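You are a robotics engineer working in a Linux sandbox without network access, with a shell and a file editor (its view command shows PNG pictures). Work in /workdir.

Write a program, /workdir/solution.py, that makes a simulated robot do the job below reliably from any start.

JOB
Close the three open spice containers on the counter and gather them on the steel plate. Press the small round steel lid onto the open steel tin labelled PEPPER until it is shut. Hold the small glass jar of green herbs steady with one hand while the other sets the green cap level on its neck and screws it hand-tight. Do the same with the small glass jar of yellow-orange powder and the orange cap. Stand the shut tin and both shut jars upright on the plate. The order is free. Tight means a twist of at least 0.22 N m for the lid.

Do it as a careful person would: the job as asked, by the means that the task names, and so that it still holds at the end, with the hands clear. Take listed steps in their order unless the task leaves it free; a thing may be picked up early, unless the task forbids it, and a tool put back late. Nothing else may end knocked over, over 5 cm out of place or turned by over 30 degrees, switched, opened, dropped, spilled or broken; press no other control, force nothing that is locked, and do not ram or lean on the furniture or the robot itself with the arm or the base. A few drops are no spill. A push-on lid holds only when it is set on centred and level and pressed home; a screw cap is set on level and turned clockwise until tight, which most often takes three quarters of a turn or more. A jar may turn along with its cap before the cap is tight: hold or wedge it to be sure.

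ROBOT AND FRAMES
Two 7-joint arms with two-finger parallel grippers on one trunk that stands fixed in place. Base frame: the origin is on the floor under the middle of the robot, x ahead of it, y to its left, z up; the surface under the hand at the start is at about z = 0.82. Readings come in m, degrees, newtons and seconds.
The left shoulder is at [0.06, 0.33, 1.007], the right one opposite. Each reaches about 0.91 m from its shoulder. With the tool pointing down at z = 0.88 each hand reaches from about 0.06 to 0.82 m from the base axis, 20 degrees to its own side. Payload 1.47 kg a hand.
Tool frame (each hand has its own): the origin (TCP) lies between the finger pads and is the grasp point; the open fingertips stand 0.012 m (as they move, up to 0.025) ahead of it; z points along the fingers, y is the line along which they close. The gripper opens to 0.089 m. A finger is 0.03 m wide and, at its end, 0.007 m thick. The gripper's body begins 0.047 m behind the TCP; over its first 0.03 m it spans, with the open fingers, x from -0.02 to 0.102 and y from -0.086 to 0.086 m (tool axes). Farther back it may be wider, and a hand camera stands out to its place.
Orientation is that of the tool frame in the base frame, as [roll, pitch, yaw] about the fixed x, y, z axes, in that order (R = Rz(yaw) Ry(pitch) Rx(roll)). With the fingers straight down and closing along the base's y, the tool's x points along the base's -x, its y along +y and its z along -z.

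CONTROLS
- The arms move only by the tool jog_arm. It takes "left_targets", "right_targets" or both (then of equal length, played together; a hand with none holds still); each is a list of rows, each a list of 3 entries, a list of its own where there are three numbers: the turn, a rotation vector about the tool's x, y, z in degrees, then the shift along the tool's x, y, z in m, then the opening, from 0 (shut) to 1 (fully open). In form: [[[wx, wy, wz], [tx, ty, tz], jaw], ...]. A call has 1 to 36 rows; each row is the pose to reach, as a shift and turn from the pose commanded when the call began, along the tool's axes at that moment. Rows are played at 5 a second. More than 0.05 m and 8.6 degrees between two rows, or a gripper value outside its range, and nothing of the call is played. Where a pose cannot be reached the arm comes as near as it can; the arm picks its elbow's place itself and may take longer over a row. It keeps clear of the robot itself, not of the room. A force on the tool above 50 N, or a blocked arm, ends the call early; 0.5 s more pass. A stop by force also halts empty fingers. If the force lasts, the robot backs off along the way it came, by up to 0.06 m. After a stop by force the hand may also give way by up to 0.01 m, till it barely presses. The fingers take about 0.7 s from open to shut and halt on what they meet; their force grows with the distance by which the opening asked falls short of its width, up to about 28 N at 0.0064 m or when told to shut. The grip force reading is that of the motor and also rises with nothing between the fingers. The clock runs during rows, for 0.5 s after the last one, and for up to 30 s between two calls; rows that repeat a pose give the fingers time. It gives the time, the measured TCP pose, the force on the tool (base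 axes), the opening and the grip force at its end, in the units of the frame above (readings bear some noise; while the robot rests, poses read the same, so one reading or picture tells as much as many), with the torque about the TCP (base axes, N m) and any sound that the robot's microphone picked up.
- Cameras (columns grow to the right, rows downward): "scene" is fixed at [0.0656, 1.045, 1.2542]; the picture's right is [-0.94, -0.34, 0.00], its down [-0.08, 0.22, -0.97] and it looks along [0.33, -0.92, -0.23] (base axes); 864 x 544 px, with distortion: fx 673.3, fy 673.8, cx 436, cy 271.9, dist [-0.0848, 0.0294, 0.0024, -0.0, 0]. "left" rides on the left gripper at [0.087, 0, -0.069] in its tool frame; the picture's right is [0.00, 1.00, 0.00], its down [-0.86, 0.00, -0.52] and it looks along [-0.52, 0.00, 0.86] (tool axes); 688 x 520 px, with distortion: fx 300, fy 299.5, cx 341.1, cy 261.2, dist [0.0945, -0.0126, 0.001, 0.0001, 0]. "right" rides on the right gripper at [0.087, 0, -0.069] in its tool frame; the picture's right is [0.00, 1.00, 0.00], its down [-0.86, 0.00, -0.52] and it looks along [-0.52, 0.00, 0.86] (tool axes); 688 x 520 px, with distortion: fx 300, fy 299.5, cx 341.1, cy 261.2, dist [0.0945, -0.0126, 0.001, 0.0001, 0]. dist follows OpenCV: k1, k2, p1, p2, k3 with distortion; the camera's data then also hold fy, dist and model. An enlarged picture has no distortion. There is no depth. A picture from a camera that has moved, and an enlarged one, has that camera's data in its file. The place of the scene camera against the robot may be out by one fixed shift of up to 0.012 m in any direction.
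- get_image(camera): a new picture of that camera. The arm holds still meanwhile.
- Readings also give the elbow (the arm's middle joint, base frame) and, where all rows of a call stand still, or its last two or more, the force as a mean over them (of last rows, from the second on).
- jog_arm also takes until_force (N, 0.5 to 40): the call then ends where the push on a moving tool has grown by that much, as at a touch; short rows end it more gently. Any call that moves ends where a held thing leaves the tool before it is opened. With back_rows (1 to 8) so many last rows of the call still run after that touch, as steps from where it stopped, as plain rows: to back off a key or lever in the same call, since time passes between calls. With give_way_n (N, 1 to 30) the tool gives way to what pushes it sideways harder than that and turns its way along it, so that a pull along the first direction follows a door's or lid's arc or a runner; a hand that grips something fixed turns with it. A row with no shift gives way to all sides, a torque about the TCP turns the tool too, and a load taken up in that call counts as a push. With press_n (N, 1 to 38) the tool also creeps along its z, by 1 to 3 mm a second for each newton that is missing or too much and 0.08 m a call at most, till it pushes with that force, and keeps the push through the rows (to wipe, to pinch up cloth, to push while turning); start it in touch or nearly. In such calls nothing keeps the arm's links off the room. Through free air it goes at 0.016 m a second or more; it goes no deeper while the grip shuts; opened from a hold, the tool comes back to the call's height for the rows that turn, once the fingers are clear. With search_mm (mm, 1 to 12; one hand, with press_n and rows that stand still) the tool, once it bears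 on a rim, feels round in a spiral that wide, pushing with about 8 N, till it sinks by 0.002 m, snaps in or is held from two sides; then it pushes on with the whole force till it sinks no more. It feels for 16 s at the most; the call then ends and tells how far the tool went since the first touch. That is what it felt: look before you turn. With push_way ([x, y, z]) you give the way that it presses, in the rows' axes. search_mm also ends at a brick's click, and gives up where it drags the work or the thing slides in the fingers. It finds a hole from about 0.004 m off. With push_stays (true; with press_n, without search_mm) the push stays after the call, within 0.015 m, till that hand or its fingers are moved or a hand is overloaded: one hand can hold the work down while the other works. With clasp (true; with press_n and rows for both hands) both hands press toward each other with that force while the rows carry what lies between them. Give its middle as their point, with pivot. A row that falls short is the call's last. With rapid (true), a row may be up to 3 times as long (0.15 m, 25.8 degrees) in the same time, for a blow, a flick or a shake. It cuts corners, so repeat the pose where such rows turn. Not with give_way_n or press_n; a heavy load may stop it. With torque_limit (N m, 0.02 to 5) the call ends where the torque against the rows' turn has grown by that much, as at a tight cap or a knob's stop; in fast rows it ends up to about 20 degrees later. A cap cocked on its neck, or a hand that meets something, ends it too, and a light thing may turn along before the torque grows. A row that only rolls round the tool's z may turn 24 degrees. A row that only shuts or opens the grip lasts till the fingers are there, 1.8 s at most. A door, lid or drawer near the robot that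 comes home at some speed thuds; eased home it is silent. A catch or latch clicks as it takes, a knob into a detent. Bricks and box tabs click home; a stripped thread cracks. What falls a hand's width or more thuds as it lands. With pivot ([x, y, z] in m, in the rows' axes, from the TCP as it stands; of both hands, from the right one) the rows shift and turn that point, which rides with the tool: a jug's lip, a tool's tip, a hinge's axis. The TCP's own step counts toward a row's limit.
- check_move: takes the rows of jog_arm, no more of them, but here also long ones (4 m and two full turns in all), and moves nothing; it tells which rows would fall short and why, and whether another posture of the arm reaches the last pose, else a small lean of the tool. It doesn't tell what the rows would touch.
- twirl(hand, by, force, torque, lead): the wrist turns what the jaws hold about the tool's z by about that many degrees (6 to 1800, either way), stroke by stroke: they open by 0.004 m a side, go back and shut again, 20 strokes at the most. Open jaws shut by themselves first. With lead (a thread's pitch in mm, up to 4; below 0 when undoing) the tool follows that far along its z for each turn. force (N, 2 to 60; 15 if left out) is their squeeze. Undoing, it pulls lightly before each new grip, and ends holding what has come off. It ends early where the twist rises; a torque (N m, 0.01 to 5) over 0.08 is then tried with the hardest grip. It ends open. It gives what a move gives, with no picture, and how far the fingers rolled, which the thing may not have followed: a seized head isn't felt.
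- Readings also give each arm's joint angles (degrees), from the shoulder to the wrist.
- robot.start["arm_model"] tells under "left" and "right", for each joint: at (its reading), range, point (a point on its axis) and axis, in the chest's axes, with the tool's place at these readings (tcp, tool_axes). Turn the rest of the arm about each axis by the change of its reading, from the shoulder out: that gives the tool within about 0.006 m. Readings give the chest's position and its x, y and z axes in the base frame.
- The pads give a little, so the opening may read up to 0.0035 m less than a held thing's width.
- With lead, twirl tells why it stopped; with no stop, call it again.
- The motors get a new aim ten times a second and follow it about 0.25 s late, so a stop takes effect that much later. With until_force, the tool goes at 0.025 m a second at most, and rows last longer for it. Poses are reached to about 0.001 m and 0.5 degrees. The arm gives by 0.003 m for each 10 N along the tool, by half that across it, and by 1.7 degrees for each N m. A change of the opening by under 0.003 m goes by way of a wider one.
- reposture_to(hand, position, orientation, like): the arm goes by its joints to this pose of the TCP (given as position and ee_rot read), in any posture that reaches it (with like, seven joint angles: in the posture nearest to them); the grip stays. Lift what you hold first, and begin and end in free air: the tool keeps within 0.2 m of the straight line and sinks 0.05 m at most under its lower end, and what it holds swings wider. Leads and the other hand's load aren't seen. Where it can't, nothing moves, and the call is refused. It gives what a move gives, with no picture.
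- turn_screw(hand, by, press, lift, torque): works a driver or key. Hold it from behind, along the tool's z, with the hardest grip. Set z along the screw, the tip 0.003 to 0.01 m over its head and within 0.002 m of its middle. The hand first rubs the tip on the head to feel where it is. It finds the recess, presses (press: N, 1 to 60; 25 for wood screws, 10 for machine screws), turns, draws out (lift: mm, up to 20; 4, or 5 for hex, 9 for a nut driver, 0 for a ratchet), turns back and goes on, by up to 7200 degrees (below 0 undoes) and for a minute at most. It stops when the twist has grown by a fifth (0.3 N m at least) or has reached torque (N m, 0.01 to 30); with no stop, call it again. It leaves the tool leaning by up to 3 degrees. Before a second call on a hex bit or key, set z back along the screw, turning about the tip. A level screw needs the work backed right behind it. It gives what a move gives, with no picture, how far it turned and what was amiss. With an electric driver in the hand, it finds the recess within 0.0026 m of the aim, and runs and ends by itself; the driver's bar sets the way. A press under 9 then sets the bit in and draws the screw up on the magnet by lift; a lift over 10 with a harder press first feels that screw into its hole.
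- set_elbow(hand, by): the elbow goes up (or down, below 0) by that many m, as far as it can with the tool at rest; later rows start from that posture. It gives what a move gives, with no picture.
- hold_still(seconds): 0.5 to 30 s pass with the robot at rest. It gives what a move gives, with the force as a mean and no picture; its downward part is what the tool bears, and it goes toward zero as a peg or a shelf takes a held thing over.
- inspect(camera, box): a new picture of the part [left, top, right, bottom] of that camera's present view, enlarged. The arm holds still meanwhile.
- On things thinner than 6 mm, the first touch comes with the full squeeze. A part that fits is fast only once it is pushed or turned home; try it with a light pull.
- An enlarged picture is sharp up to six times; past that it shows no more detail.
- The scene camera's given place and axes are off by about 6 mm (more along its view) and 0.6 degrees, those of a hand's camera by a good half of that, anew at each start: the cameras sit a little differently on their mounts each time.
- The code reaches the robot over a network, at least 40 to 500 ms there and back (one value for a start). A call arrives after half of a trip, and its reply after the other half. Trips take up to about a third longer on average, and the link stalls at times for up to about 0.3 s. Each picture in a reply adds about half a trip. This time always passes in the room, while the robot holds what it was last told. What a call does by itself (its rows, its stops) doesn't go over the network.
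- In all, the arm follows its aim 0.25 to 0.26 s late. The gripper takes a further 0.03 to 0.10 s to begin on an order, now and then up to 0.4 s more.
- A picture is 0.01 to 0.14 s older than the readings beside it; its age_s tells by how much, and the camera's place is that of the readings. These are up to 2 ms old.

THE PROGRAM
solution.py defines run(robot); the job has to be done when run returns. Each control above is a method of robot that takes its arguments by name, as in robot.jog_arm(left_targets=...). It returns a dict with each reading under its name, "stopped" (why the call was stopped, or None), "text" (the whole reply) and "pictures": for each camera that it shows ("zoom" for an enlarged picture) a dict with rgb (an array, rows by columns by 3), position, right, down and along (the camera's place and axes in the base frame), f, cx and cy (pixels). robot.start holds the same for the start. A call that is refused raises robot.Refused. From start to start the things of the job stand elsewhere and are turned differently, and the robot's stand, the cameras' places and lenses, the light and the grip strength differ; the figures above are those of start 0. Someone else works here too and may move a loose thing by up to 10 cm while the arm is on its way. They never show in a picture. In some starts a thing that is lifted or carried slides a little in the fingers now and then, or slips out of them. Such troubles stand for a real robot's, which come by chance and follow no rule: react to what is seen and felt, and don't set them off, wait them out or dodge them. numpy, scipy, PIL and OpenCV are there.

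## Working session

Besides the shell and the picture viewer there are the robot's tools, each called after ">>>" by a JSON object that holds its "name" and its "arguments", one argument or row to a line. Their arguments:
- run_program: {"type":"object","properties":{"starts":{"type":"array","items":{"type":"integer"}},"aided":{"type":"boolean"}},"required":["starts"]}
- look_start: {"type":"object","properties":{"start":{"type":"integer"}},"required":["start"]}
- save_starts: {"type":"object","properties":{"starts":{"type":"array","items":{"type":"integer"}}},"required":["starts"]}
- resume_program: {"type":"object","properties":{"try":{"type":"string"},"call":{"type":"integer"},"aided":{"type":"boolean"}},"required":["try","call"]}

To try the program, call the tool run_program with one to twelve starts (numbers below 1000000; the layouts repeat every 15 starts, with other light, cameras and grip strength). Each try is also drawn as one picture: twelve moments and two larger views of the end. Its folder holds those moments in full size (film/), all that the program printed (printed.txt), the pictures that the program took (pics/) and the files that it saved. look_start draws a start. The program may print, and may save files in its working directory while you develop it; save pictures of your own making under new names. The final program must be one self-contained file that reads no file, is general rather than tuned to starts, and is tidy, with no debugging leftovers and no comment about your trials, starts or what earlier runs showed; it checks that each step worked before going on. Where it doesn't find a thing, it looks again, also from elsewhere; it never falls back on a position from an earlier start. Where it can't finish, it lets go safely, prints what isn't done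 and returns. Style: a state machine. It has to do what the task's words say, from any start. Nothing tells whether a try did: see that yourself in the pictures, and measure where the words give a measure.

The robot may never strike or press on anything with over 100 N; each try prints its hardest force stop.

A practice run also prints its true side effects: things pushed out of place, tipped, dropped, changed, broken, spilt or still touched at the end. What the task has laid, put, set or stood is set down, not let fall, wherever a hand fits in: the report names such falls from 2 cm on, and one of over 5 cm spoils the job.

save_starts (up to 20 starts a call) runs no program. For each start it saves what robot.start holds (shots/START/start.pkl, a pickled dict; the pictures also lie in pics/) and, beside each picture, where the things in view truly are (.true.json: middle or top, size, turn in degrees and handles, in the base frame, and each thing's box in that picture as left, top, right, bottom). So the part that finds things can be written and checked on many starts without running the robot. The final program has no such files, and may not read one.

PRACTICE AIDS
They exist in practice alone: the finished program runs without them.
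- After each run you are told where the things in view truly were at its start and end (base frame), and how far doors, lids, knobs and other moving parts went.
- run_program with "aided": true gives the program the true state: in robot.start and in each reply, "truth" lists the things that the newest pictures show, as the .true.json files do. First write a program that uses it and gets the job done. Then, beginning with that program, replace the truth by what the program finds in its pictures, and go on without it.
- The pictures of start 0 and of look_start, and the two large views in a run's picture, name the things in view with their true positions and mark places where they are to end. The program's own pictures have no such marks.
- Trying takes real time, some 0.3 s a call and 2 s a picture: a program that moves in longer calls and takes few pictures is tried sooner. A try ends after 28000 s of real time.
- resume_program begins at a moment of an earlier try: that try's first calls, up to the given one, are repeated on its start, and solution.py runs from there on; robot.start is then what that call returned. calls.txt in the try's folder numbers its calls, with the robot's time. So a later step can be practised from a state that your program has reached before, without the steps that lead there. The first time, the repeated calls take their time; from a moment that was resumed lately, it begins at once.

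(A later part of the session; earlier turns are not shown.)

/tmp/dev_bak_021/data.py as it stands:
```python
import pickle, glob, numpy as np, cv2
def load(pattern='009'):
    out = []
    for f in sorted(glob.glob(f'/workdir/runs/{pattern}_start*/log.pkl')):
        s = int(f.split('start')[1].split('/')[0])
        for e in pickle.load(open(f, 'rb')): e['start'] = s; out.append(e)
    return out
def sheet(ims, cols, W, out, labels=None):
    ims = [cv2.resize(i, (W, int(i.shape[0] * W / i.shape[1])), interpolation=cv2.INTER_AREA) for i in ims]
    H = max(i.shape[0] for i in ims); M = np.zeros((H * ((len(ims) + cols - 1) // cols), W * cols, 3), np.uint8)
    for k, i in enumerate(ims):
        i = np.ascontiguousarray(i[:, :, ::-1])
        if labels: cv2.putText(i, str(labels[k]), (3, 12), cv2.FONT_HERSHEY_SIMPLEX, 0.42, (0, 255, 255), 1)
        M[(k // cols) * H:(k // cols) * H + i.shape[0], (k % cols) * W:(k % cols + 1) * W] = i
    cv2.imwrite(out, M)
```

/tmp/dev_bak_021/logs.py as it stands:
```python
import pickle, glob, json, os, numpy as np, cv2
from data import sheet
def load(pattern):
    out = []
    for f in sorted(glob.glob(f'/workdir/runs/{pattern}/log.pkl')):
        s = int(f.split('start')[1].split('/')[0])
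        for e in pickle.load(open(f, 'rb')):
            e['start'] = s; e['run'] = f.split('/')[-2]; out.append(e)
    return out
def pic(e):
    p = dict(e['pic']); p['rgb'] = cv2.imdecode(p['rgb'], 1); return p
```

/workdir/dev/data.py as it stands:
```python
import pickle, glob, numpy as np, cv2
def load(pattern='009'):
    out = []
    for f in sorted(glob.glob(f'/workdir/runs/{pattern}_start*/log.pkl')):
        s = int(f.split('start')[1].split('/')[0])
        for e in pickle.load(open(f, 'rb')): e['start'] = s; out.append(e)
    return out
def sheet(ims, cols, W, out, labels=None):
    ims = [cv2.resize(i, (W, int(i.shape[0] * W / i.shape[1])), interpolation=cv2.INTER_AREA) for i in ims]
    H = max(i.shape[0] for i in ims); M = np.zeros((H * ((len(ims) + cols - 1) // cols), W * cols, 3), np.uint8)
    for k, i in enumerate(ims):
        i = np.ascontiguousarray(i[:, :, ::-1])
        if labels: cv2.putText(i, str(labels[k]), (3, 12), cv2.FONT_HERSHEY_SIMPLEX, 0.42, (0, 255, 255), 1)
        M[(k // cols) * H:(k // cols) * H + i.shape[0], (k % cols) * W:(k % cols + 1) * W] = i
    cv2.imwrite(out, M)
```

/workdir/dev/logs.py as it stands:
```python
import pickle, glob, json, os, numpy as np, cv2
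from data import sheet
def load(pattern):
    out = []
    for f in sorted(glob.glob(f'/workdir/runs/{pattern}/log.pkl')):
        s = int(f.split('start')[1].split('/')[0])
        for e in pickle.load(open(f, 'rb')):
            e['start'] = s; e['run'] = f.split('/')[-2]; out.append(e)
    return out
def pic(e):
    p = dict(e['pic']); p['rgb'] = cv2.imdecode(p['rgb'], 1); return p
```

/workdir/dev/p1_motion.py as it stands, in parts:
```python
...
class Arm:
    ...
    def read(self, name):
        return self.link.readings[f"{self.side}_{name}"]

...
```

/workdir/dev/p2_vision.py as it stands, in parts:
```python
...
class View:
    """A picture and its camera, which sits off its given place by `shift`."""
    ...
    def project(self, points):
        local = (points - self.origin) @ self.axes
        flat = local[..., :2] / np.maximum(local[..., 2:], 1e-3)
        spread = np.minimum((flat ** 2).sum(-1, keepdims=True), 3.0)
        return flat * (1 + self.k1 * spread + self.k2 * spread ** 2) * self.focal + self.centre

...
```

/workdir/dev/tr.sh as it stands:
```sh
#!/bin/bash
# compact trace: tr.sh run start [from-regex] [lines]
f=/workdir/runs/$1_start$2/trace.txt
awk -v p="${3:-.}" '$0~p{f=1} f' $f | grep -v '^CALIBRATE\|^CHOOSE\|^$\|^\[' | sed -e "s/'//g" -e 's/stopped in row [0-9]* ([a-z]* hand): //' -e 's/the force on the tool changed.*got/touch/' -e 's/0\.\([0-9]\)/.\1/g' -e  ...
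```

>>> {"name": "run_program", "arguments": {
  "starts": [100,101,102,103,104,105,106,107,108,109],
  "aided": true
}}

```text
start 100: the program ran to its end; ended at 645 s after 432 calls; force stops 0; side effects: none; picture: runs/025_start100/film.png
truly, at the start (base frame, m): pepper tin middle [0.511, 0.119, 0.857], turned 79.0 degrees; steel dinner plate middle [0.69, 0.09, 0.83], turned -90.0 degrees; spice jar middle [0.541, -0.068, 0.87], turned 32.0 degrees; spice jar middle [0.444, -0.314, 0.87], turned -70.0 degrees; lid middle [0.55, 0.03, 0.829], turned -90.0 degrees; pepper tin lid middle [0.5, 0.27, 0.827], turned -90.0 degrees; lid middle [0.58, -0.17, 0.829], turned -90.0 degrees
truly, at the end (base frame, m): pepper tin middle [0.69, 0.125, 0.861], turned 56.0 degrees; steel dinner plate middle [0.691, 0.091, 0.83], turned -90.0 degrees; spice jar middle [0.728, 0.058, 0.874], turned 10.0 degrees; spice jar middle [0.652, 0.06, 0.874], turned -8.0 degrees; ginger root middle [0.51, -0.54, 0.834], turned -10.0 degrees; onion middle [0.58, -0.48, 0.859], turned -90.0 degrees
truly, parts that move: right burner knob turns from 0 (shut) to 180 (open) degrees: 0 at the start, 0 to 0 on the way, 0 at the end; lighter button slides from 0 (shut) to 14 (open) mm: -0 at the start, -0 to -0 on the way, -0 at the end; left burner knob turns from 0 (shut) to 180 (open) degrees: 0 at the start, 0 to 0 on the way, 0 at the end; left store cupboard door turns from 0 (shut) to 108 (open) degrees: 0 at the start, 0 to 0 on the way, 0 at the end; right pot cupboard door turns from 0 (shut) to 108 (open) degrees: 0 at the start, 0 to 0 on the way, 0 at the end; right store cupboard door turns from 0 (shut) to 108 (open) degrees: 0 at the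 start, 0 to 0 on the way, 0 at the end; kitchen scale tare button slides from 0 (shut) to 2 (open) mm: -0 at the start, -0 to -0 on the way, -0 at the end
GATHER: the right hand was stopped in row 2 (right hand): the force on the tool changed by as much as was asked; the commanded pose now lies on the row's line, as far along as the tool got
troubles 1

start 101: the program ran to its end; ended at 1358 s after 715 calls; force stops 0; side effects: none; picture: runs/025_start101/film.png
truly, at the start (base frame, m): pepper tin middle [0.475, -0.13, 0.857], turned -151.0 degrees; steel dinner plate middle [0.69, 0.04, 0.83], turned -90.0 degrees; spice jar middle [0.413, 0.065, 0.87], turned -9.0 degrees; spice jar middle [0.514, -0.391, 0.87], turned -147.0 degrees; pepper tin lid middle [0.5, 0.22, 0.827], turned -90.0 degrees; lid middle [0.55, -0.02, 0.829], turned -90.0 degrees; lid middle [0.58, -0.22, 0.829], turned -90.0 degrees
truly, at the end (base frame, m): pepper tin middle [0.698, 0.078, 0.861], turned -139.0 degrees; steel dinner plate middle [0.7, 0.042, 0.83], turned -86.0 degrees; spice jar middle [0.738, 0.012, 0.874], turned -27.0 degrees; spice jar middle [0.663, 0.012, 0.874], turned -87.0 degrees; ginger root middle [0.51, -0.59, 0.834], turned -10.0 degrees; onion middle [0.58, -0.53, 0.859], turned -90.0 degrees; garlic bulb middle [0.61, -0.6, 0.846], turned -50.0 degrees
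truly, parts that move: right burner knob turns from 0 (shut) to 180 (open) degrees: 0 at the start, 0 to 0 on the way, 0 at the end; lighter button slides from 0 (shut) to 14 (open) mm: -0 at the start, -0 to -0 on the way, -0 at the end; left burner knob turns from 0 (shut) to 180 (open) degrees: 0 at the start, 0 to 0 on the way, 0 at the end; right store cupboard door turns from 0 (shut) to 108 (open) degrees: 0 at the start, 0 to 0 on the way, 0 at the end; left store cupboard door turns from 0 (shut) to 108 (open) degrees: 0 at the start, 0 to 0 on the way, 0 at the end; kitchen scale tare button slides from 0 (shut) to 2 (open) mm: -0 at the start, -0 to -0 on the way, -0 at the end
FETCH: the lid has slipped
GATHER: the green jar has slipped
SET_CAP: the orange cap has slipped out of the fingers
GATHER: the orange jar has slid down in the fingers
troubles 4

start 102: the program ran to its end; ended at 957 s after 489 calls; force stops 0; side effects: none; picture: runs/025_start102/film.png
truly, at the start (base frame, m): pepper tin middle [0.423, 0.089, 0.857], turned -114.0 degrees; steel dinner plate middle [0.64, 0.04, 0.83], turned -90.0 degrees; spice jar middle [0.554, -0.145, 0.87], turned -97.0 degrees; spice jar middle [0.422, -0.174, 0.87], turned 155.0 degrees; pepper tin lid middle [0.45, 0.22, 0.827], turned -90.0 degrees; lid middle [0.5, -0.02, 0.829], turned -90.0 degrees; lid middle [0.53, -0.22, 0.829], turned -90.0 degrees
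truly, at the end (base frame, m): pepper tin middle [0.419, 0.05, 0.857], turned -95.0 degrees; steel dinner plate middle [0.64, 0.04, 0.83], turned -90.0 degrees; spice jar middle [0.5, 0.155, 0.87], turned -78.0 degrees; spice jar middle [0.422, -0.174, 0.87], turned 155.0 degrees; onion middle [0.53, -0.53, 0.859], turned -90.0 degrees; ginger root middle [0.46, -0.59, 0.834], turned -10.0 degrees
truly, parts that move: right burner knob turns from 0 (shut) to 180 (open) degrees: 0 at the start, 0 to 0 on the way, 0 at the end; lighter button slides from 0 (shut) to 14 (open) mm: -0 at the start, -0 to -0 on the way, -0 at the end; left burner knob turns from 0 (shut) to 180 (open) degrees: 0 at the start, 0 to 0 on the way, 0 at the end; left store cupboard door turns from 0 (shut) to 108 (open) degrees: 0 at the start, 0 to 0 on the way, 0 at the end
SET_LID: the lid has slipped out of the fingers
TAKE_OFF: the lid is not between the fingers
CHOOSE: cannot see the lid
CHOOSE: cannot see the lid
FETCH: the green cap has slipped
MAKE_ROOM: there is no room to work on the green jar
MAKE_ROOM: there is no room to work on the orange jar
MAKE_ROOM: there is no room to work on the orange jar
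MAKE_ROOM: there is no room to work on the orange jar
MAKE_ROOM: there is no room to work on the orange jar
MAKE_ROOM: there is no room to work on the orange jar
Not done: the tin is not shut.
Not done: the tin is not on the plate.
Not done: the green jar is not shut.
Not done: the green jar is not on the plate.
Not done: the orange jar is not shut.
Not done: the orange jar is not on the plate.
troubles 11

start 103: the program ran to its end; ended at 1175 s after 749 calls; force stops 0; side effects: spice jar/cap on the floor; picture: runs/025_start103/film.png
truly, at the start (base frame, m): pepper tin middle [0.582, 0.083, 0.857], turned -34.0 degrees; steel dinner plate middle [0.638, 0.274, 0.83], turned 1.0 degrees; spice jar middle [0.379, 0.101, 0.87], turned 21.0 degrees; spice jar middle [0.353, -0.188, 0.87], turned -176.0 degrees; lid middle [0.53, -0.12, 0.829], turned -90.0 degrees; pepper tin lid middle [0.45, 0.32, 0.827], turned -90.0 degrees; lid middle [0.5, 0.08, 0.829], turned -90.0 degrees
truly, at the end (base frame, m): pepper tin middle [0.64, 0.329, 0.861], turned 32.0 degrees; steel dinner plate middle [0.643, 0.294, 0.83], turned 9.0 degrees; spice jar middle [0.489, 0.153, 0.87], turned 33.0 degrees; spice jar middle [0.68, 0.263, 0.874], turned 152.0 degrees; ginger root middle [0.46, -0.49, 0.834], turned -10.0 degrees; onion middle [0.53, -0.43, 0.859], turned -90.0 degrees; garlic bulb middle [0.56, -0.5, 0.846], turned -50.0 degrees; pepper tin lid middle [0.64, 0.329, 0.895], turned -28.0 degrees; kitchen scale tare button middle [0.644, -0.625, 0.839], slid to -0.0 (shut 0.0, open 0.002); dish cloth middle [0.501, -0.771, 0.821], its own corners [[0.325, -0.635, 0.821], [0.365, -0.936, 0.821], [0.667, -0.902, 0.821], [0.627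, -0.602, 0.821]], 100% lying open
truly, parts that move: right burner knob turns from 0 (shut) to 180 (open) degrees: 0 at the start, 0 to 0 on the way, 0 at the end; kitchen scale tare button slides from 0 (shut) to 2 (open) mm: -0 at the start, -0 to -0 on the way, -0 at the end; lighter button slides from 0 (shut) to 14 (open) mm: -0 at the start, -0 to -0 on the way, -0 at the end; left burner knob turns from 0 (shut) to 180 (open) degrees: 0 at the start, 0 to 0 on the way, 0 at the end
GATHER: the left hand was stopped in row 1 (left hand): the force on the tool changed by as much as was asked; the commanded pose now lies on the row's line, as far along as the tool got
SET_CAP: the green cap has slipped
FETCH: the green cap is not where it was seen
CHOOSE: cannot see the green cap
GATHER: the orange jar has slipped
CHOOSE: cannot see the green cap
CHOOSE: cannot see the green cap
CHOOSE: cannot see the green cap
CHOOSE: cannot see the green cap
CHOOSE: cannot see the green cap
CHOOSE: cannot see the green cap
Not done: the green jar is not shut.
Not done: the green jar is not on the plate.
troubles 11

start 104: the program ran to its end; ended at 944 s after 584 calls; force stops 0; side effects: none; picture: runs/025_start104/film.png
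truly, at the start (base frame, m): pepper tin middle [0.559, 0.31, 0.857], turned -81.0 degrees; steel dinner plate middle [0.64, 0.14, 0.83], turned -90.0 degrees; spice jar middle [0.433, 0.01, 0.87], turned -103.0 degrees; spice jar middle [0.43, -0.139, 0.87], turned -36.0 degrees; pepper tin lid middle [0.45, 0.32, 0.827], turned -90.0 degrees; lid middle [0.5, 0.08, 0.829], turned -90.0 degrees; lid middle [0.53, -0.12, 0.829], turned -90.0 degrees; right burner knob middle [0.766, 0.159, 0.873], turned to 0.0 degrees (shut 0.0, open 180.0); onion middle [0.53, -0.43, 0.859], turned -90.0 degrees
truly, at the end (base frame, m): pepper tin middle [0.639, 0.175, 0.861], turned -88.0 degrees; steel dinner plate middle [0.64, 0.14, 0.83], turned -90.0 degrees; spice jar middle [0.549, 0.004, 0.87], turned -106.0 degrees; spice jar middle [0.678, 0.107, 0.874], turned -72.0 degrees; ginger root middle [0.46, -0.49, 0.834], turned -10.0 degrees; onion middle [0.53, -0.43, 0.859], turned -90.0 degrees; garlic bulb middle [0.56, -0.5, 0.846], turned -50.0 degrees; kitchen scale tare button middle [0.644, -0.625, 0.839], slid to -0.0 (shut 0.0, open 0.002); dish cloth middle [0.501, -0.771, 0.821], its own corners [[0.325, -0.635, 0.821], [0.365, -0.936, 0.821], [0.667, -0.902, 0.821], [0.627, -0.602, 0.821]], 100% lying open
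truly, parts that move: right burner knob turns from 0 (shut) to 180 (open) degrees: 0 at the start, 0 to 0 on the way, 0 at the end; kitchen scale tare button slides from 0 (shut) to 2 (open) mm: -0 at the start, -0 to -0 on the way, -0 at the end; lighter button slides from 0 (shut) to 14 (open) mm: -0 at the start, -0 to -0 on the way, -0 at the end; left burner knob turns from 0 (shut) to 180 (open) degrees: 0 at the start, 0 to 0 on the way, 0 at the end; right pot cupboard door turns from 0 (shut) to 108 (open) degrees: 0 at the start, 0 to 0 on the way, 0 at the end; left store cupboard door turns from 0 (shut) to 108 (open) degrees: 0 at the start, 0 to 0 on the way, 0 at the end; right store cupboard door turns from 0 (shut) to 108 (open) degrees: 0 at the start, 0 to 0 on the way, 0 at the end
FETCH: the green cap has slipped
MAKE_ROOM: there is no room to work on the green jar
MAKE_ROOM: there is no room to work on the green jar
MAKE_ROOM: there is no room to work on the green jar
FETCH: the orange cap has slipped
GATHER: the orange jar has slid down in the fingers
MAKE_ROOM: there is no room to work on the green jar
MAKE_ROOM: there is no room to work on the green jar
MAKE_ROOM: there is no room to work on the green jar
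MAKE_ROOM: there is no room to work on the green jar
MAKE_ROOM: there is no room to work on the green jar
Not done: the green jar is not shut.
Not done: the green jar is not on the plate.
troubles 11

start 105: the program ran to its end; ended at 847 s after 578 calls; force stops 0; side effects: none; picture: runs/025_start105/film.png
truly, at the start (base frame, m): pepper tin middle [0.429, 0.116, 0.857], turned 174.0 degrees; steel dinner plate middle [0.692, 0.041, 0.83], turned -3.0 degrees; spice jar middle [0.434, -0.005, 0.87], turned 179.0 degrees; spice jar middle [0.443, -0.289, 0.87], turned -103.0 degrees; pepper tin lid middle [0.5, 0.27, 0.827], turned -90.0 degrees; lid middle [0.55, 0.03, 0.829], turned -90.0 degrees; lid middle [0.58, -0.17, 0.829], turned -90.0 degrees
truly, at the end (base frame, m): pepper tin middle [0.693, 0.078, 0.861], turned -176.0 degrees; steel dinner plate middle [0.694, 0.043, 0.83], turned -2.0 degrees; spice jar middle [0.732, 0.011, 0.874], turned 169.0 degrees; spice jar middle [0.659, 0.013, 0.874], turned -60.0 degrees; ginger root middle [0.51, -0.54, 0.834], turned -10.0 degrees; onion middle [0.58, -0.48, 0.859], turned -90.0 degrees
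truly, parts that move: right burner knob turns from 0 (shut) to 180 (open) degrees: 0 at the start, 0 to 0 on the way, 0 at the end; lighter button slides from 0 (shut) to 14 (open) mm: -0 at the start, -0 to -0 on the way, -0 at the end; left store cupboard door turns from 0 (shut) to 108 (open) degrees: 0 at the start, 0 to 0 on the way, 0 at the end; gas cock turns from 0 (shut) to 90 (open) degrees: 90 at the start, 90 to 90 on the way, 90 at the end; right store cupboard door turns from 0 (shut) to 108 (open) degrees: 0 at the start, 0 to 0 on the way, 0 at the end
GATHER: the tin has slipped
GATHER: the left hand was stopped in row 2 (left hand): the force on the tool changed by as much as was asked; the commanded pose now lies on the row's line, as far along as the tool got
SET_CAP: the orange cap has slipped
TAKE_OFF: the orange cap found no footing
troubles 4

start 106: the program ran to its end; ended at 1300 s after 865 calls; force stops 0; side effects: none; picture: runs/025_start106/film.png
truly, at the start (base frame, m): pepper tin middle [0.359, 0.135, 0.857], turned 24.0 degrees; steel dinner plate middle [0.59, 0.14, 0.83], turned -90.0 degrees; spice jar middle [0.356, -0.032, 0.87], turned 46.0 degrees; spice jar middle [0.415, -0.275, 0.87], turned 123.0 degrees; lid middle [0.48, -0.12, 0.829], turned -90.0 degrees; lid middle [0.45, 0.08, 0.829], turned -90.0 degrees; pepper tin lid middle [0.4, 0.32, 0.827], turned -90.0 degrees; onion middle [0.48, -0.43, 0.859], turned -90.0 degrees; milk pan middle [0.7, -0.24, 0.869], turned -110.0 degrees; right burner knob middle [0.716, 0.159, 0.873], turned to 0.0 degrees (shut 0.0, open 180.0)
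truly, at the end (base frame, m): pepper tin middle [0.589, 0.175, 0.861], turned -29.0 degrees; steel dinner plate middle [0.59, 0.14, 0.83], turned -90.0 degrees; spice jar middle [0.628, 0.108, 0.874], turned 46.0 degrees; spice jar middle [0.554, 0.109, 0.874], turned 92.0 degrees; ginger root middle [0.41, -0.49, 0.834], turned -10.0 degrees; onion middle [0.48, -0.43, 0.859], turned -90.0 degrees; garlic bulb middle [0.51, -0.5, 0.846], turned -50.0 degrees; kitchen scale tare button middle [0.594, -0.625, 0.839], slid to -0.0 (shut 0.0, open 0.002); dish cloth middle [0.451, -0.771, 0.821], its own corners [[0.275, -0.635, 0.821], [0.315, -0.936, 0.821], [0.617, -0.902, 0.821], [0.577, -0.602, 0.821]], 100% lying open
truly, parts that move: right burner knob turns from 0 (shut) to 180 (open) degrees: 0 at the start, 0 to 0 on the way, 0 at the end; lighter button slides from 0 (shut) to 14 (open) mm: -0 at the start, -0 to -0 on the way, -0 at the end; kitchen scale tare button slides from 0 (shut) to 2 (open) mm: -0 at the start, -0 to -0 on the way, -0 at the end; left burner knob turns from 0 (shut) to 180 (open) degrees: 0 at the start, 0 to 0 on the way, 0 at the end; gas cock turns from 0 (shut) to 90 (open) degrees: 90 at the start, 90 to 90 on the way, 90 at the end
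FETCH: the lid has slid down in the fingers
FETCH: the lid has slipped
TURN_OVER: there is no room to turn the lid over
TURN_OVER: there is no room to turn the lid over
FETCH: the orange cap has slipped
TAKE_OFF: the orange cap is not between the fingers
GATHER: the orange jar has slid down in the fingers
troubles 7

start 107: the program ran to its end; ended at 992 s after 588 calls; force stops 0; side effects: none; picture: runs/025_start107/film.png
truly, at the start (base frame, m): pepper tin middle [0.395, 0.005, 0.857], turned -39.0 degrees; steel dinner plate middle [0.64, 0.04, 0.83], turned -90.0 degrees; spice jar middle [0.445, -0.12, 0.87], turned -48.0 degrees; spice jar middle [0.386, -0.498, 0.87], turned -177.0 degrees; lid middle [0.5, -0.02, 0.829], turned -90.0 degrees; pepper tin lid middle [0.45, 0.22, 0.827], turned -90.0 degrees; lid middle [0.53, -0.22, 0.829], turned -90.0 degrees; onion middle [0.53, -0.53, 0.859], turned -90.0 degrees; ginger root middle [0.46, -0.59, 0.834], turned -10.0 degrees
truly, at the end (base frame, m): pepper tin middle [0.639, 0.075, 0.861], turned -59.0 degrees; steel dinner plate middle [0.64, 0.04, 0.83], turned -90.0 degrees; spice jar middle [0.679, 0.008, 0.874], turned -66.0 degrees; spice jar middle [0.603, 0.007, 0.874], turned -116.0 degrees; onion middle [0.53, -0.53, 0.859], turned -90.0 degrees; ginger root middle [0.46, -0.59, 0.834], turned -10.0 degrees; garlic bulb middle [0.56, -0.6, 0.846], turned -50.0 degrees
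truly, parts that move: right burner knob turns from 0 (shut) to 180 (open) degrees: 0 at the start, 0 to 0 on the way, 0 at the end; left burner knob turns from 0 (shut) to 180 (open) degrees: 0 at the start, 0 to 0 on the way, 0 at the end; left store cupboard door turns from 0 (shut) to 108 (open) degrees: 0 at the start, 0 to 0 on the way, 0 at the end; right pot cupboard door turns from 0 (shut) to 108 (open) degrees: 0 at the start, 0 to 0 on the way, 0 at the end; right store cupboard door turns from 0 (shut) to 108 (open) degrees: 0 at the start, 0 to 0 on the way, 0 at the end; kitchen scale tare button slides from 0 (shut) to 2 (open) mm: -0 at the start, -0 to -0 on the way, -0 at the end; top right drawer unit drawer slides from 0 (shut) to 475 (open) mm: 0 at the start, 0 to 0 on the way, 0 at the end; second right drawer unit drawer slides from 0 (shut) to 475 (open) mm: 0 at the start, 0 to 0 on the way, 0 at the end
SET_LID: the lid does not go onto the tin
FETCH: there is no room for the hand at the green cap
GATHER: the green jar has slid down in the fingers
FETCH: the orange cap is not where it was seen
troubles 4

start 108: the program ran to its end; ended at 887 s after 503 calls; force stops 0; side effects: none; picture: runs/025_start108/film.png
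truly, at the start (base frame, m): pepper tin middle [0.513, 0.161, 0.857], turned 25.0 degrees; steel dinner plate middle [0.69, 0.09, 0.83], turned -90.0 degrees; spice jar middle [0.591, -0.086, 0.87], turned 33.0 degrees; spice jar middle [0.549, -0.322, 0.87], turned -39.0 degrees; lid middle [0.58, -0.17, 0.829], turned -90.0 degrees; pepper tin lid middle [0.5, 0.27, 0.827], turned -90.0 degrees; lid middle [0.55, 0.03, 0.829], turned -90.0 degrees; onion middle [0.58, -0.48, 0.859], turned -90.0 degrees; ginger root middle [0.51, -0.54, 0.834], turned -10.0 degrees
truly, at the end (base frame, m): pepper tin middle [0.694, 0.135, 0.861], turned 30.0 degrees; steel dinner plate middle [0.694, 0.099, 0.83], turned -90.0 degrees; spice jar middle [0.731, 0.067, 0.874], turned 20.0 degrees; spice jar middle [0.656, 0.07, 0.874], turned -11.0 degrees; ginger root middle [0.51, -0.54, 0.834], turned -10.0 degrees; onion middle [0.58, -0.48, 0.859], turned -90.0 degrees
truly, parts that move: right burner knob turns from 0 (shut) to 180 (open) degrees: 0 at the start, 0 to 0 on the way, 0 at the end; lighter button slides from 0 (shut) to 14 (open) mm: -0 at the start, -0 to -0 on the way, -0 at the end; left burner knob turns from 0 (shut) to 180 (open) degrees: 0 at the start, 0 to 0 on the way, 0 at the end; kitchen scale tare button slides from 0 (shut) to 2 (open) mm: -0 at the start, -0 to -0 on the way, -0 at the end
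FETCH: the lid is not where it was seen
GATHER: the plate is not where it was seen
troubles 2

start 109: the program ran to its end; ended at 801 s after 558 calls; force stops 0; side effects: none; picture: runs/025_start109/film.png
truly, at the start (base frame, m): pepper tin middle [0.585, 0.344, 0.857], turned -148.0 degrees; steel dinner plate middle [0.64, 0.14, 0.83], turned -90.0 degrees; spice jar middle [0.434, 0.013, 0.87], turned -50.0 degrees; spice jar middle [0.4, -0.345, 0.87], turned -115.0 degrees; lid middle [0.53, -0.12, 0.829], turned -90.0 degrees; lid middle [0.5, 0.08, 0.829], turned -90.0 degrees
truly, at the end (base frame, m): pepper tin middle [0.642, 0.175, 0.861], turned -165.0 degrees; steel dinner plate middle [0.64, 0.14, 0.83], turned -90.0 degrees; spice jar middle [0.678, 0.108, 0.874], turned -70.0 degrees; spice jar middle [0.604, 0.11, 0.874], turned -92.0 degrees; ginger root middle [0.46, -0.49, 0.834], turned -10.0 degrees; onion middle [0.53, -0.43, 0.859], turned -90.0 degrees; garlic bulb middle [0.56, -0.5, 0.846], turned -50.0 degrees; kitchen scale tare button middle [0.644, -0.625, 0.839], slid to -0.0 (shut 0.0, open 0.002); dish cloth middle [0.501, -0.771, 0.821], its own corners [[0.325, -0.635, 0.821], [0.365, -0.936, 0.821], [0.667, -0.901, 0.821], [0.627, -0.601, 0.821]], 100% lying open
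truly, parts that move: right burner knob turns from 0 (shut) to 180 (open) degrees: 0 at the start, 0 to 0 on the way, 0 at the end; kitchen scale tare button slides from 0 (shut) to 2 (open) mm: -0 at the start, -0 to -0 on the way, -0 at the end; lighter button slides from 0 (shut) to 14 (open) mm: -0 at the start, -0 to -0 on the way, -0 at the end; left burner knob turns from 0 (shut) to 180 (open) degrees: 0 at the start, 0 to 0 on the way, 0 at the end; right pot cupboard door turns from 0 (shut) to 108 (open) degrees: 0 at the start, 0 to 0 on the way, 0 at the end; left store cupboard door turns from 0 (shut) to 108 (open) degrees: 0 at the start, 0 to 0 on the way, 0 at the end; right store cupboard door turns from 0 (shut) to 108 (open) degrees: 0 at the start, 0 to 0 on the way, 0 at the end; top right drawer unit drawer slides from 0 (shut) to 475 (open) mm: 0 at the start, 0 to 0 on the way, 0 at the end
SET_LID: the lid does not go onto the tin
GATHER: the plate is not where it was seen
FETCH: there is no room for the hand at the green cap
GATHER: the orange jar has slid down in the fingers
troubles 4
```

```bash
cd /workdir/dev; ls ../runs | tail -3; echo == 102; ./tr.sh 025 102 'SET_LID' 50 200
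```

```text
025_start107
025_start108
025_start109
== 102
SET_LID call 86 t 117.0 tin
  ** SLIP lid at [.4176 .0942 .9351] w .0764 -> .0 call 89
     call 90 l [.4176, .0944, .9356] F [.6, .0, 2.3] w .0 touch 
     call 91 l [.4216, .0907, .9358] F [.0, -.2, .4] w .0 the held thing left the tool 
  TROUBLE the lid has slipped out of the fingers call 91 {left: ([.4216, .0907, .9358], .0), right: ([.36, -.5001, 1.1499], .0886)}
RECOVER call 91 t 123.3 tin
SURVEY call 100 t 132.3 tin
   identify {plate: [.639, .04], g jar: [.55, -.143], o jar: [.422, -.167], tin: [.417, .065], lid: [.403, .069, .8889999999999999], g cap: [.499, -.021], o cap: [.527, -.219]} True
TAKE_OFF call 106 t 136.9 tin
   measure call 111 l lid/lid xy [.3942 .0632] moved 1.1 rise .9 shown .58  ERR [-.8  .2] z .897 tilt 26 yaw -161.0
     call 124 l [.3932, .0626, .907] F [.0, -.7, -.6] w .0888  [heard: thud]
  TROUBLE the lid is not between the fingers call 126 {left: ([.3987, .0636, .9189], .0887), right: ([.36, -.5, 1.15], .0886)}
RECOVER call 126 t 168.0 tin
SURVEY call 133 t 174.8 tin
   identify {plate: [.639, .04], g jar: [.551, -.143], o jar: [.422, -.167], tin: [.416, .05], lid: [.394, .063, .8889999999999999, LOST], g cap: [.498, -.021], o cap: [.527, -.219]} False
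   identify {plate: [.639, .04], g jar: [.551, -.144], o jar: [.42, -.171], tin: [.417, .05], lid: [.394, .063, .8889999999999999, LOST], g cap: [.498, -.02], o cap: [.528, -.22]} False
   identify {plate: [.639, .039], g jar: [.552, -.143], o jar: [.422, -.17], tin: [.417, .05], lid: [.394, .063, .8889999999999999, LOST], g cap: [.498, -.021], o cap: [.528, -.221]} False
   identify {plate: [.639, .04], g jar: [.551, -.142], o jar: [.421, -.17], tin: [.417, .05], lid: [.394, .063, .8889999999999999, LOST], g cap: [.498, -.021], o cap: [.528, -.22]} False
  TROUBLE cannot see the lid call 157 {left: ([.3601, .1501, 1.2202], .0887), right: ([.3602, -.15, 1.2201], .0886)}
RECOVER call 157 t 218.7 tin
SURVEY call 165 t 241.9 tin
   identify {plate: [.639, .04], g jar: [.551, -.143], o jar: [.423, -.168], tin: [.418, .05], lid: [.394, .063, .8889999999999999, LOST], g cap: [.498, -.022], o cap: [.527, -.218]} False
   identify {plate: [.639, .04], g jar: [.551, -.144], o jar: [.424, -.171], tin: [.417, .05], lid: [.394, .063, .8889999999999999, LOST], g cap: [.498, -.02], o cap: [.528, -.22]} False
   identify {plate: [.639, .04], g jar: [.552, -.143], o jar: [.424, -.171], tin: [.418, .05], lid: [.394, .063, .8889999999999999, LOST], g cap: [.498, -.021], o cap: [.529, -.22]} False
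   identify {plate: [.639, .039], g jar: [.552, -.143], o jar: [.423, -.171], tin: [.418, .05], lid: [.394, .063, .8889999999999999, LOST], g cap: [.498, -.021], o cap: [.528, -.22]} False
  TROUBLE cannot see the lid call 189 {left: ([.3601, .1496, 1.2204], .0887), right: ([.3596, -.1502, 1.2203], .0886)}
RECOVER call 189 t 289.3 tin
SURVEY call 197 t 314.1 tin
   identify {plate: [.639, .04], g jar: [.551, -.143], o jar: [.426, -.171], tin: [.419, .05], lid: [.394, .063, .8889999999999999, LOST], g cap: [.498, -.021], o cap: [.527, -.219]} False
   identify {plate: [.638, .04], g jar: [.551, -.144], o jar: [.426, -.173], tin: [.419, .051], lid: [.394, .063, .8889999999999999, LOST], g cap: [.498, -.02], o cap: [.528, -.22]} False
   identify {plate: [.639, .04], g jar: [.552, -.143], o jar: [.426, -.171], tin: [.418, .05], lid: [.394, .063, .8889999999999999, LOST], g cap: [.498, -.021], o cap: [.528, -.22]} False
   identify {plate: [.639, .04], g jar: [.552, -.143], o jar: [.424, -.171], tin: [.418, .05], lid: [.394, .063, .8889999999999999, LOST], g cap: [.498, -.021], o cap: [.528, -.22]} False
MAKE_ROOM call 221 t 362.8 g jar
   measure call 226 r g jar/g jar xy [ .5534 -.1456] moved 3.3 rise -1.4 shown .72  ERR [-.6 -.6] z .87 tilt 0 yaw -97.0
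   way g jar r dip 90 az 21>45 lifts 0 0 34 34 34 34 34 0 (.0s)
     call 247 r [.5005, .1163, .8917] F [-.1, 1.1, .6] w .0428 touch 
SIGHT call 249 t 427.9 g jar
   measure call 252 r g jar/g jar xy [.5014 .1174] moved .2 rise -2.7 shown .72  ERR [-.6 -.6] z .87 tilt 0 yaw -73.0
FETCH call 252 t 431.6 g jar
   measure call 255 r g cap/g cap xy [ .4998 -.0205] moved 1.4 rise -1.9 shown 1.00  ERR [-.2 -.5] z .829 tilt 0 yaw -9.0
   way g cap r dip 90 az -5>-31 lifts 62 114 114 114 (.0s)
     call 266 r [.5128, .021, .9598] F [.9, -.4, .2] w .0471  [heard: thud]
  ** SLIP g cap at [.5128 .021  .9598] w .0391 -> .0 call 267
  TROUBLE the g cap has slipped call 270 {left: ([.3599, .5001, 1.1501], .0887), right: ([.5291, .0643, .9609], .0)}
RECOVER call 270 t 456.0 g jar
SURVEY call 279 t 467.7 g jar
   identify {plate: [.638, .04], g jar: [.501, .118], o jar: [.427, -.168], tin: [.417, .05], lid: [.394, .063, .8889999999999999, LOST], g cap: [.514, .035], o cap: [.529, -.218]} False
   identify {plate: [.638, .04], g jar: [.5, .121], o jar: [.426, -.172], tin: [.417, .051], lid: [.394, .063, .8889999999999999, LOST], g cap: [.515, .037], o cap: [.528, -.219]} False
   identify {plate: [.638, .04], g jar: [.5, .119], o jar: [.427, -.17], tin: [.417, .05], lid: [.394, .063, .8889999999999999, LOST], g cap: [.514, .036], o cap: [.529, -.219]} False
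   identify {plate: [.638, .04], g jar: [.5, .119], o jar: [.425, -.17], tin: [.418, .05], lid: [.394, .063, .8889999999999999, LOST], g cap: [.515, .036], o cap: [.528, -.219]} False
```

```bash
cd /workdir/dev; echo == 104; ./tr.sh 025 104 'SLIP g' 26 200; echo == 103; ./tr.sh 025 103 'SLIP tin' 50 200
```

```text
== 104
  ** SLIP g cap at [.4407 .0175 .9609] w .0387 -> .0002 call 156
  TROUBLE the g cap has slipped call 157 {left: ([.3602, .5, 1.1498], .0888), right: ([.4336, .0088, .9599], .0002)}
RECOVER call 157 t 237.3 g jar
SURVEY call 166 t 248.4 g jar
   identify {plate: [.639, .139], g jar: [.434, .005], o jar: [.43, -.138], tin: [.641, .174, .824], g cap: [.586, .153, .824], o cap: [.529, -.121]} True
MAKE_ROOM call 172 t 254.1 g jar
  TROUBLE there is no room to work on the g jar call 172 {left: ([.4599, .1901, 1.2], .0888), right: ([.4601, -.1907, 1.2001], .0888)}
RECOVER call 172 t 254.1 g jar
SURVEY call 180 t 274.8 g jar
   identify {plate: [.639, .139], g jar: [.433, .004], o jar: [.43, -.134], tin: [.641, .174, .824], g cap: [.586, .15, .824], o cap: [.53, -.121]} True
MAKE_ROOM call 186 t 281.3 g jar
  TROUBLE there is no room to work on the g jar call 186 {left: ([.4601, .1901, 1.1999], .0888), right: ([.4601, -.1899, 1.1999], .0888)}
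RECOVER call 186 t 281.3 g jar
SURVEY call 194 t 302.2 g jar
   identify {plate: [.64, .139], g jar: [.432, .019], o jar: [.431, -.134], tin: [.641, .174, .824], g cap: [.589, .151, .824], o cap: [.529, -.121]} True
MAKE_ROOM call 200 t 307.0 g jar
  TROUBLE there is no room to work on the g jar call 200 {left: ([.4603, .1898, 1.2001], .0888), right: ([.4601, -.1902, 1.2], .0888)}
RECOVER call 200 t 307.0 g jar
SURVEY call 208 t 326.6 g jar
   identify {plate: [.641, .139], g jar: [.435, .009], o jar: [.428, -.139], tin: [.641, .174, .824], g cap: [.586, .152, .824], o cap: [.53, -.121]} True
MAKE_ROOM call 214 t 331.3 o jar
   measure call 219 l g jar/g jar xy [.4325 .0101] moved 2.4 rise -3.0 shown .82  ERR [-.5  .1] z .87 tilt 0 yaw -103.0
   way g jar l dip 90 az -41>-44 lifts 0 0 0 (.0s)
     call 235 l [.5476, .0043, .8931] F [.1, -.2, -1.0] w .043 touch 
SIGHT call 240 t 376.6 o jar
   measure call 243 r o jar/o jar xy [ .4302 -.1392] moved 1.7 rise -.7 shown .97  ERR [ .2 -.2] z .87 tilt 0 yaw -36.0
== 103
  ** SLIP tin at [.5976 .1178 .924 ] w .0767 -> .0001 call 130
     call 131 l [.5986, .1242, .9231] F [-.1, .6, 1.1] w .0001 touch 
  TROUBLE the left hand was touch call 131 {left: ([.5986, .1242, .9231], .0001), right: ([.36, -.5001, 1.1502], .0886)}
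RECOVER call 131 t 182.9 tin
SURVEY call 140 t 192.6 tin
   identify {plate: [.638, .275], g jar: [.378, .1], o jar: [.352, -.184], tin: [.602, .134], g cap: [.499, .081], o cap: [.528, -.12]} True
GATHER call 146 t 197.3 tin
   measure call 150 l plate/plate xy [.6374 .2739] moved 1.0 rise 1.5 shown .97  ERR [-.6 -.1] z .83 tilt 0 yaw 1.0
   measure call 153 l tin/lid xy [.6051 .1331] moved 2.8 rise .1 shown .91  ERR [.1 .1] z .857 tilt 0 yaw -24.0
   way tin l dip 90 az -50>-2 lifts 34 34 34 0 0 34 (.0s)
   place check plate 3/.61 169/.34 36/.22
     call 177 l [.6394, .3088, .8885] F [-.8, .6, .3] w .0785 touch 
SURVEY call 181 t 245.7 tin
   identify {plate: [.636, .272], g jar: [.378, .101], o jar: [.352, -.184], tin: [.639, .309, .824], g cap: [.499, .081], o cap: [.528, -.119]} True
SIGHT call 190 t 256.4 g jar
   measure call 193 r g jar/g jar xy [.3785 .1007] moved .3 rise -1.8 shown .89  ERR [-.5 -.3] z .87 tilt 0 yaw 21.0
FETCH call 193 t 26.6 g jar
   measure call 196 r g cap/g cap xy [.4995 .08  ] moved .6 rise -2.1 shown .99  ERR [-.5 -0. ] z .829 tilt 0 yaw -9.0
   way g cap r dip 90 az 43>-36 lifts 0 12 114 114 (.0s)
HOLD call 212 t 287.1 g jar
   place check g jar 7/.57 10/.40 24/.19
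     call 216 r [.3783, .1003, .961] F [.1, -.9, -.2] w .0469  [heard: thud, thud, thud, thud]
  ** SLIP g cap at [.3783 .1002 .961 ] w .039 -> .0 call 217
SET_CAP call 220 t 304.7 g jar
  TROUBLE the g cap has slipped call 220 {left: ([.3775, .1063, .8801], .0418), right: ([.3782, .1003, .961], .0)}
RECOVER call 220 t 304.7 g jar
SURVEY call 233 t 322.6 g jar
   identify {plate: [.635, .272], g jar: [.379, .099], o jar: [.352, -.183], tin: [.639, .309, .824], g cap: [.377, .102], o cap: [.528, -.12]} False
   identify {plate: [.635, .273], g jar: [.38, .101], o jar: [.352, -.184], tin: [.639, .309, .824], g cap: [.377, .102], o cap: [.527, -.12]} False
   identify {plate: [.635, .273], g jar: [.382, .104], o jar: [.352, -.185], tin: [.639, .309, .824], g cap: [.377, .102], o cap: [.528, -.12]} False
   identify {plate: [.635, .273], g jar: [.38, .101], o jar: [.35, -.186], tin: [.639, .309, .824], g cap: [.377, .102], o cap: [.528, -.12]} False
MAKE_ROOM call 257 t 362.8 g jar
   measure call 262 l g jar/g jar xy [.3779 .1006] moved 2.3 rise -3.2 shown .69  ERR [-.1 -.4] z .87 tilt 0 yaw 2.0
   way g jar l dip 90 az -36>-24 lifts 32 32 0 (.0s)
     call 274 l [.4461, .1548, .8935] F [.2, -.1, .3] w .0427 touch 
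SIGHT call 279 t 405.7 g jar
   measure call 284 r g jar/g jar xy [.4465 .1545] moved .5 rise -2.1 shown .83  ERR [-.5  .5] z .87 tilt 0 yaw 31.0
FETCH call 284 t 413.5 g jar
   measure call 287 r g cap/g cap xy [.3905 .0924] moved 16.8 rise .4 shown .00 REJECTED  ERR [-139.5  212.4] z .829 tilt 0 yaw -9.0
  TROUBLE the g cap is not where it was seen call 287 {left: ([.36, .4998, 1.1504], .0887), right: ([.3616, .0459, .9735], .057)}
RECOVER call 287 t 417.8 g jar
SURVEY call 294 t 427.5 g jar
   identify {plate: [.636, .272], g jar: [.447, .153], o jar: [.352, -.185], tin: [.639, .309, .824], g cap: [.377, .102, LOST], o cap: [.527, -.12]} False
   identify {plate: [.636, .273], g jar: [.448, .155], o jar: [.353, -.185], tin: [.639, .309, .824], g cap: [.377, .102, LOST], o cap: [.526, -.12]} False
   identify {plate: [.636, .273], g jar: [.449, .154], o jar: [.352, -.185], tin: [.639, .309, .824], g cap: [.377, .102, LOST], o cap: [.528, -.12]} False
   identify {plate: [.636, .273], g jar: [.449, .154], o jar: [.351, -.188], tin: [.639, .309, .824], g cap: [.377, .102, LOST], o cap: [.528, -.12]} False
  TROUBLE cannot see the g cap call 318 {left: ([.3605, .1498, 1.2201], .0887), right: ([.3603, -.15, 1.2201], .0888)}
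RECOVER call 318 t 464.6 g jar
SURVEY call 326 t 485.9 g jar
   identify {plate: [.635, .272], g jar: [.445, .153], o jar: [.355, -.184], tin: [.639, .309, .824], g cap: [.377, .102, LOST], o cap: [.529, -.119]} False
```

```bash
cd /workdir/runs; for d in 0{15,16,17,18,19,20,21,22,23,24,25}_*; do [ -f $d/trace.txt ] || continue; awk -v d=$d '/\*\* SLIP/{inj=1} /TROUBLE/{ if(!inj && ($0 ~ /slipp|slid|no footing|left the tool/)) print d, substr($0,1,170); inj=0}' $d/trace.txt; done | sed -e "s/'//g" -e 's/0\.\([0-9]\)/.\1/g' | cut -c1-150; ls -d 0{15,16,17,18,19,20,21,22,23,24,25}_* | wc -l
```

```text
015_start2   TROUBLE the left hand was stopped in row 4 (left hand): the held thing left the tool; the commanded pose is now the measured one call 47 
015_start2   TROUBLE the left hand was stopped in row 7 (left hand): the held thing left the tool; the commanded pose is now the measured one call 728
015_start2   TROUBLE the left hand was stopped in row 4 (left hand): the held thing left the tool; the commanded pose is now the measured one call 111
019_start32   TROUBLE the orange jar has slipped call 272 {left: ([.36, .5003, 1.15], .089), right: ([.3834, -.4982, .9297], .0336)}
020_start45 TROUBLE the right hand was stopped in row 6 (right hand): the held thing left the tool; the commanded pose is now the measured one
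021_start63   TROUBLE the green jar found no footing call 238 {left: ([.7279, .0564, .9147], .0417), right: ([.3602, -.5003, 1.1496], .0889)}
021_start73   TROUBLE the lid found no footing call 163 {left: ([.5895, -.0272, .9065], .0765), right: ([.36, -.4997, 1.1498], .0889)}
022_start101   TROUBLE the orange cap found no footing call 440 {left: ([.3596, .5002, 1.1499], .0889), right: ([.6155, -.1205, .9382], .0394)}
022_start103   TROUBLE the green cap found no footing call 243 {left: ([.36, .5002, 1.1503], .0889), right: ([.4293, .0348, .9383], .0387)}
022_start104   TROUBLE the left hand was stopped in row 2 (left hand): the held thing left the tool; the commanded pose is now the measured one call 1
022_start105   TROUBLE the orange jar found no footing call 655 {left: ([.6631, .0108, .9251], .0417), right: ([.3598, -.4999, 1.1498], .0885)}
022_start105   TROUBLE the orange jar found no footing call 714 {left: ([.3603, .4998, 1.15], .0887), right: ([.6606, .0105, .9192], .0417)}
022_start105   TROUBLE the orange jar found no footing call 774 {left: ([.36, .5002, 1.1499], .0887), right: ([.6633, .0119, .9205], .0417)}
022_start105   TROUBLE the orange jar has slipped call 828 {left: ([.3597, .5, 1.1502], .0887), right: ([.5881, -.0689, .9344], .039)}
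022_start107   TROUBLE the orange jar has slid down in the fingers call 486 {left: ([.36, .5002, 1.15], .0885), right: ([.5543, -.0843, .9043], .0431)
022_start108   TROUBLE the right hand was stopped in row 7 (right hand): the held thing left the tool; the commanded pose is now the measured one call
023_start0   TROUBLE the lid has slid down in the fingers call 81 {left: ([.4902, .2483, .8464], .0758), right: ([.3599, -.5, 1.1495], .089)}
025_start101   TROUBLE the orange jar has slid down in the fingers call 647 {left: ([.3601, .4999, 1.1499], .0887), right: ([.478, -.3135, .9087], .04
025_start104   TROUBLE the orange jar has slid down in the fingers call 466 {left: ([.4764, -.1276, .9091], .0428), right: ([.36, -.4999, 1.1503], .08
025_start105   TROUBLE the orange cap found no footing call 445 {left: ([.36, .4999, 1.15], .0889), right: ([.4897, -.2073, .9375], .039)}
025_start106   TROUBLE the lid has slid down in the fingers call 81 {left: ([.3894, .2728, .8466], .0761), right: ([.3597, -.5001, 1.1501], .0888)}
025_start106   TROUBLE the orange jar has slid down in the fingers call 612 {left: ([.36, .5002, 1.1504], .0888), right: ([.5372, -.2136, .9111], .042
025_start107   TROUBLE the green jar has slid down in the fingers call 364 {left: ([.5366, -.0717, .9016], .0426), right: ([.3602, -.5001, 1.1498], .0
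025_start109   TROUBLE the orange jar has slid down in the fingers call 494 {left: ([.3598, .4999, 1.1503], .0884), right: ([.4582, -.217, .8983], .04
77
```

```bash
cd /workdir/dev; export PYTHONPATH=$PYTHONPATH:/workdir/dev; cat > /tmp/v.py <<'EOF'
from logs import *
ims = []
L = load('025_start102')
def crop(e, xy, z=.86, r=90):
    exec(open('p1_motion.py').read() + open('p2_vision.py').read(), globals())
    p = pic(e); u, v = View(p).project(np.array([*xy, z])).astype(int); im = np.pad(p['rgb'], ((200, 200), (200, 200), (0, 0)))
    return cv2.resize(im[v + 200 - r:v + 200 + r, u + 200 - r:u + 200 + r], (400, 400), interpolation=cv2.INTER_CUBIC)
ims.append(cv2.resize(pic([e for e in L if e['n'] == 111][0])['rgb'][:, 86:602], (400, 400)))
w = [e for e in L if e['key'] == 'left' and e['n'] > 130]
ims += [crop(w[0], (.41, .06)), crop(w[2], (.41, .06))]
print([(t['name'], t['centre'], t['tilt']) for t in w[0]['truth'] if 'lid' in t['name']])
w = [e for e in L if e['key'] == 'right' and e['n'] > 275]
ims += [crop(w[0], (.51, .05))]
print([(t['name'], t['centre'], t['tilt']) for t in w[0]['truth'] if 'lid' in t['name']])
L = load('025_start104'); w = [e for e in L if e['key'] == 'left' and e['n'] > 165]
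ims += [crop(w[0], (.6, .15))]
print([(t['name'], t['centre'], t['tilt']) for t in w[0]['truth'] if 'lid' in t['name']])
ims += [cv2.resize(pic([e for e in L if e['tag'] == 'locate plate'][-1])['rgb'][:, 86:602], (400, 400))]
cv2.imwrite('/tmp/a.png', np.vstack([np.hstack(ims[:3]), np.hstack(ims[3:])])[..., ::-1])
EOF
python /tmp/v.py
```

```text
[('lid', [0.53, -0.22, 0.829], 0), ('lid', [0.5, -0.02, 0.829], 0)]
[('lid', [0.53, -0.22, 0.829], 0), ('lid', [0.516, 0.037, 0.829], 0)]
[('pepper tin lid', [0.639, 0.175, 0.895], 0), ('lid', [0.53, -0.12, 0.829], 0), ('lid', [0.584, 0.147, 0.833], 180)]
```

View /tmp/a.png

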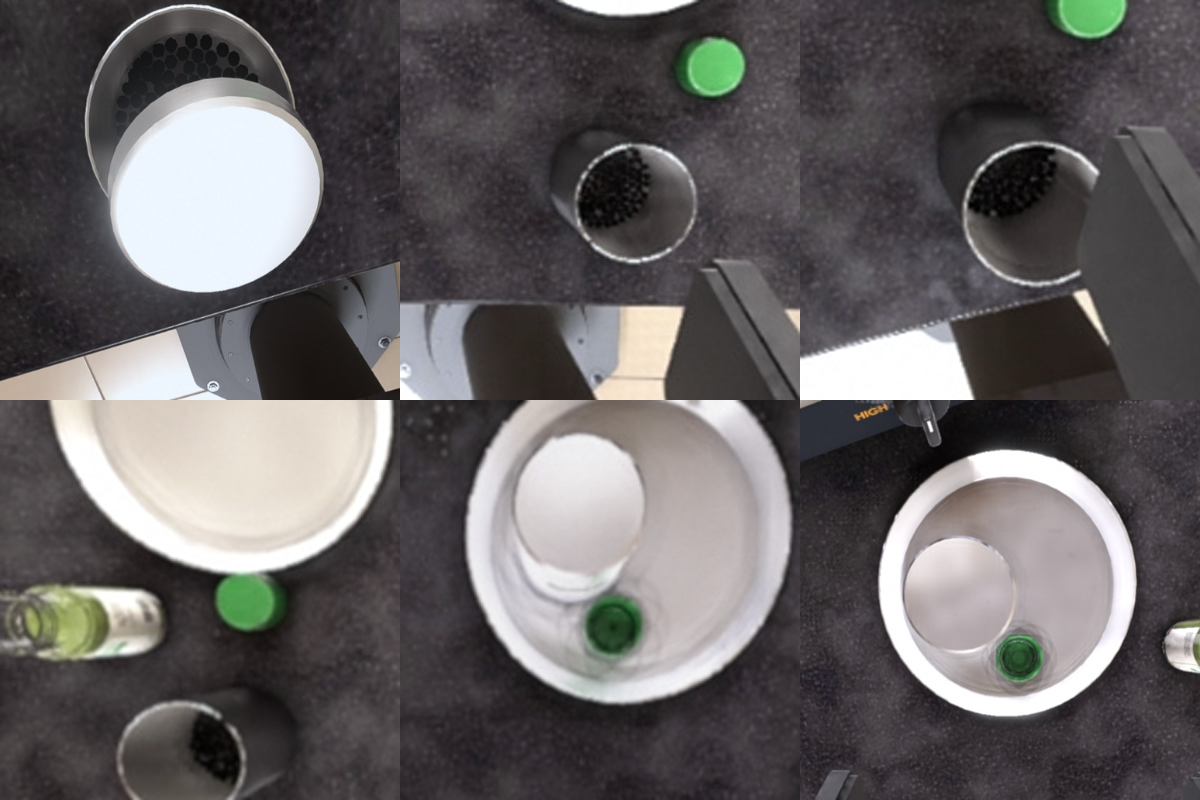

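```bash
cd /workdir/dev; export PYTHONPATH=$PYTHONPATH:/workdir/dev; cat > /tmp/t6.py <<'EOF'
from logs import *
import re
L0 = pickle.load(open('layouts.pkl', 'rb'))
n = 0
for run in sorted(glob.glob('/workdir/runs/0[12]*/trace.txt')):
    s = int(run.split('start')[1].split('/')[0]); P = L0[s % 15]; seen = set(); n += 1
    for line in open(run, errors='ignore'):
        m = re.search(r'(?:measure|locate) call (\d+) [lr] ([a-z ]+)/[a-z ]+ xy \[\s*(\S+)\s+(\S+?)\s*\]', line)
        if 'SLIP' in line or 'NUDGE' in line: break
        if m and 'REJ' not in line:
            name = m[2]; d = np.hypot(float(m[3]) - P[name][0], float(m[4]) - P[name][1])
            if (name not in seen or name == 'plate') and d > .012: print(run.split('/')[-2], name, m[1], round(d, 3))
            seen.add(name)
print(n)
EOF
python /tmp/t6.py; grep -al "not where it was" /workdir/runs/0{19,20,21,23,24}_*/trace.txt
```

```text
76
/workdir/runs/024_start10/trace.txt
/workdir/runs/024_start12/trace.txt
/workdir/runs/024_start5/trace.txt
/workdir/runs/024_start8/trace.txt
```

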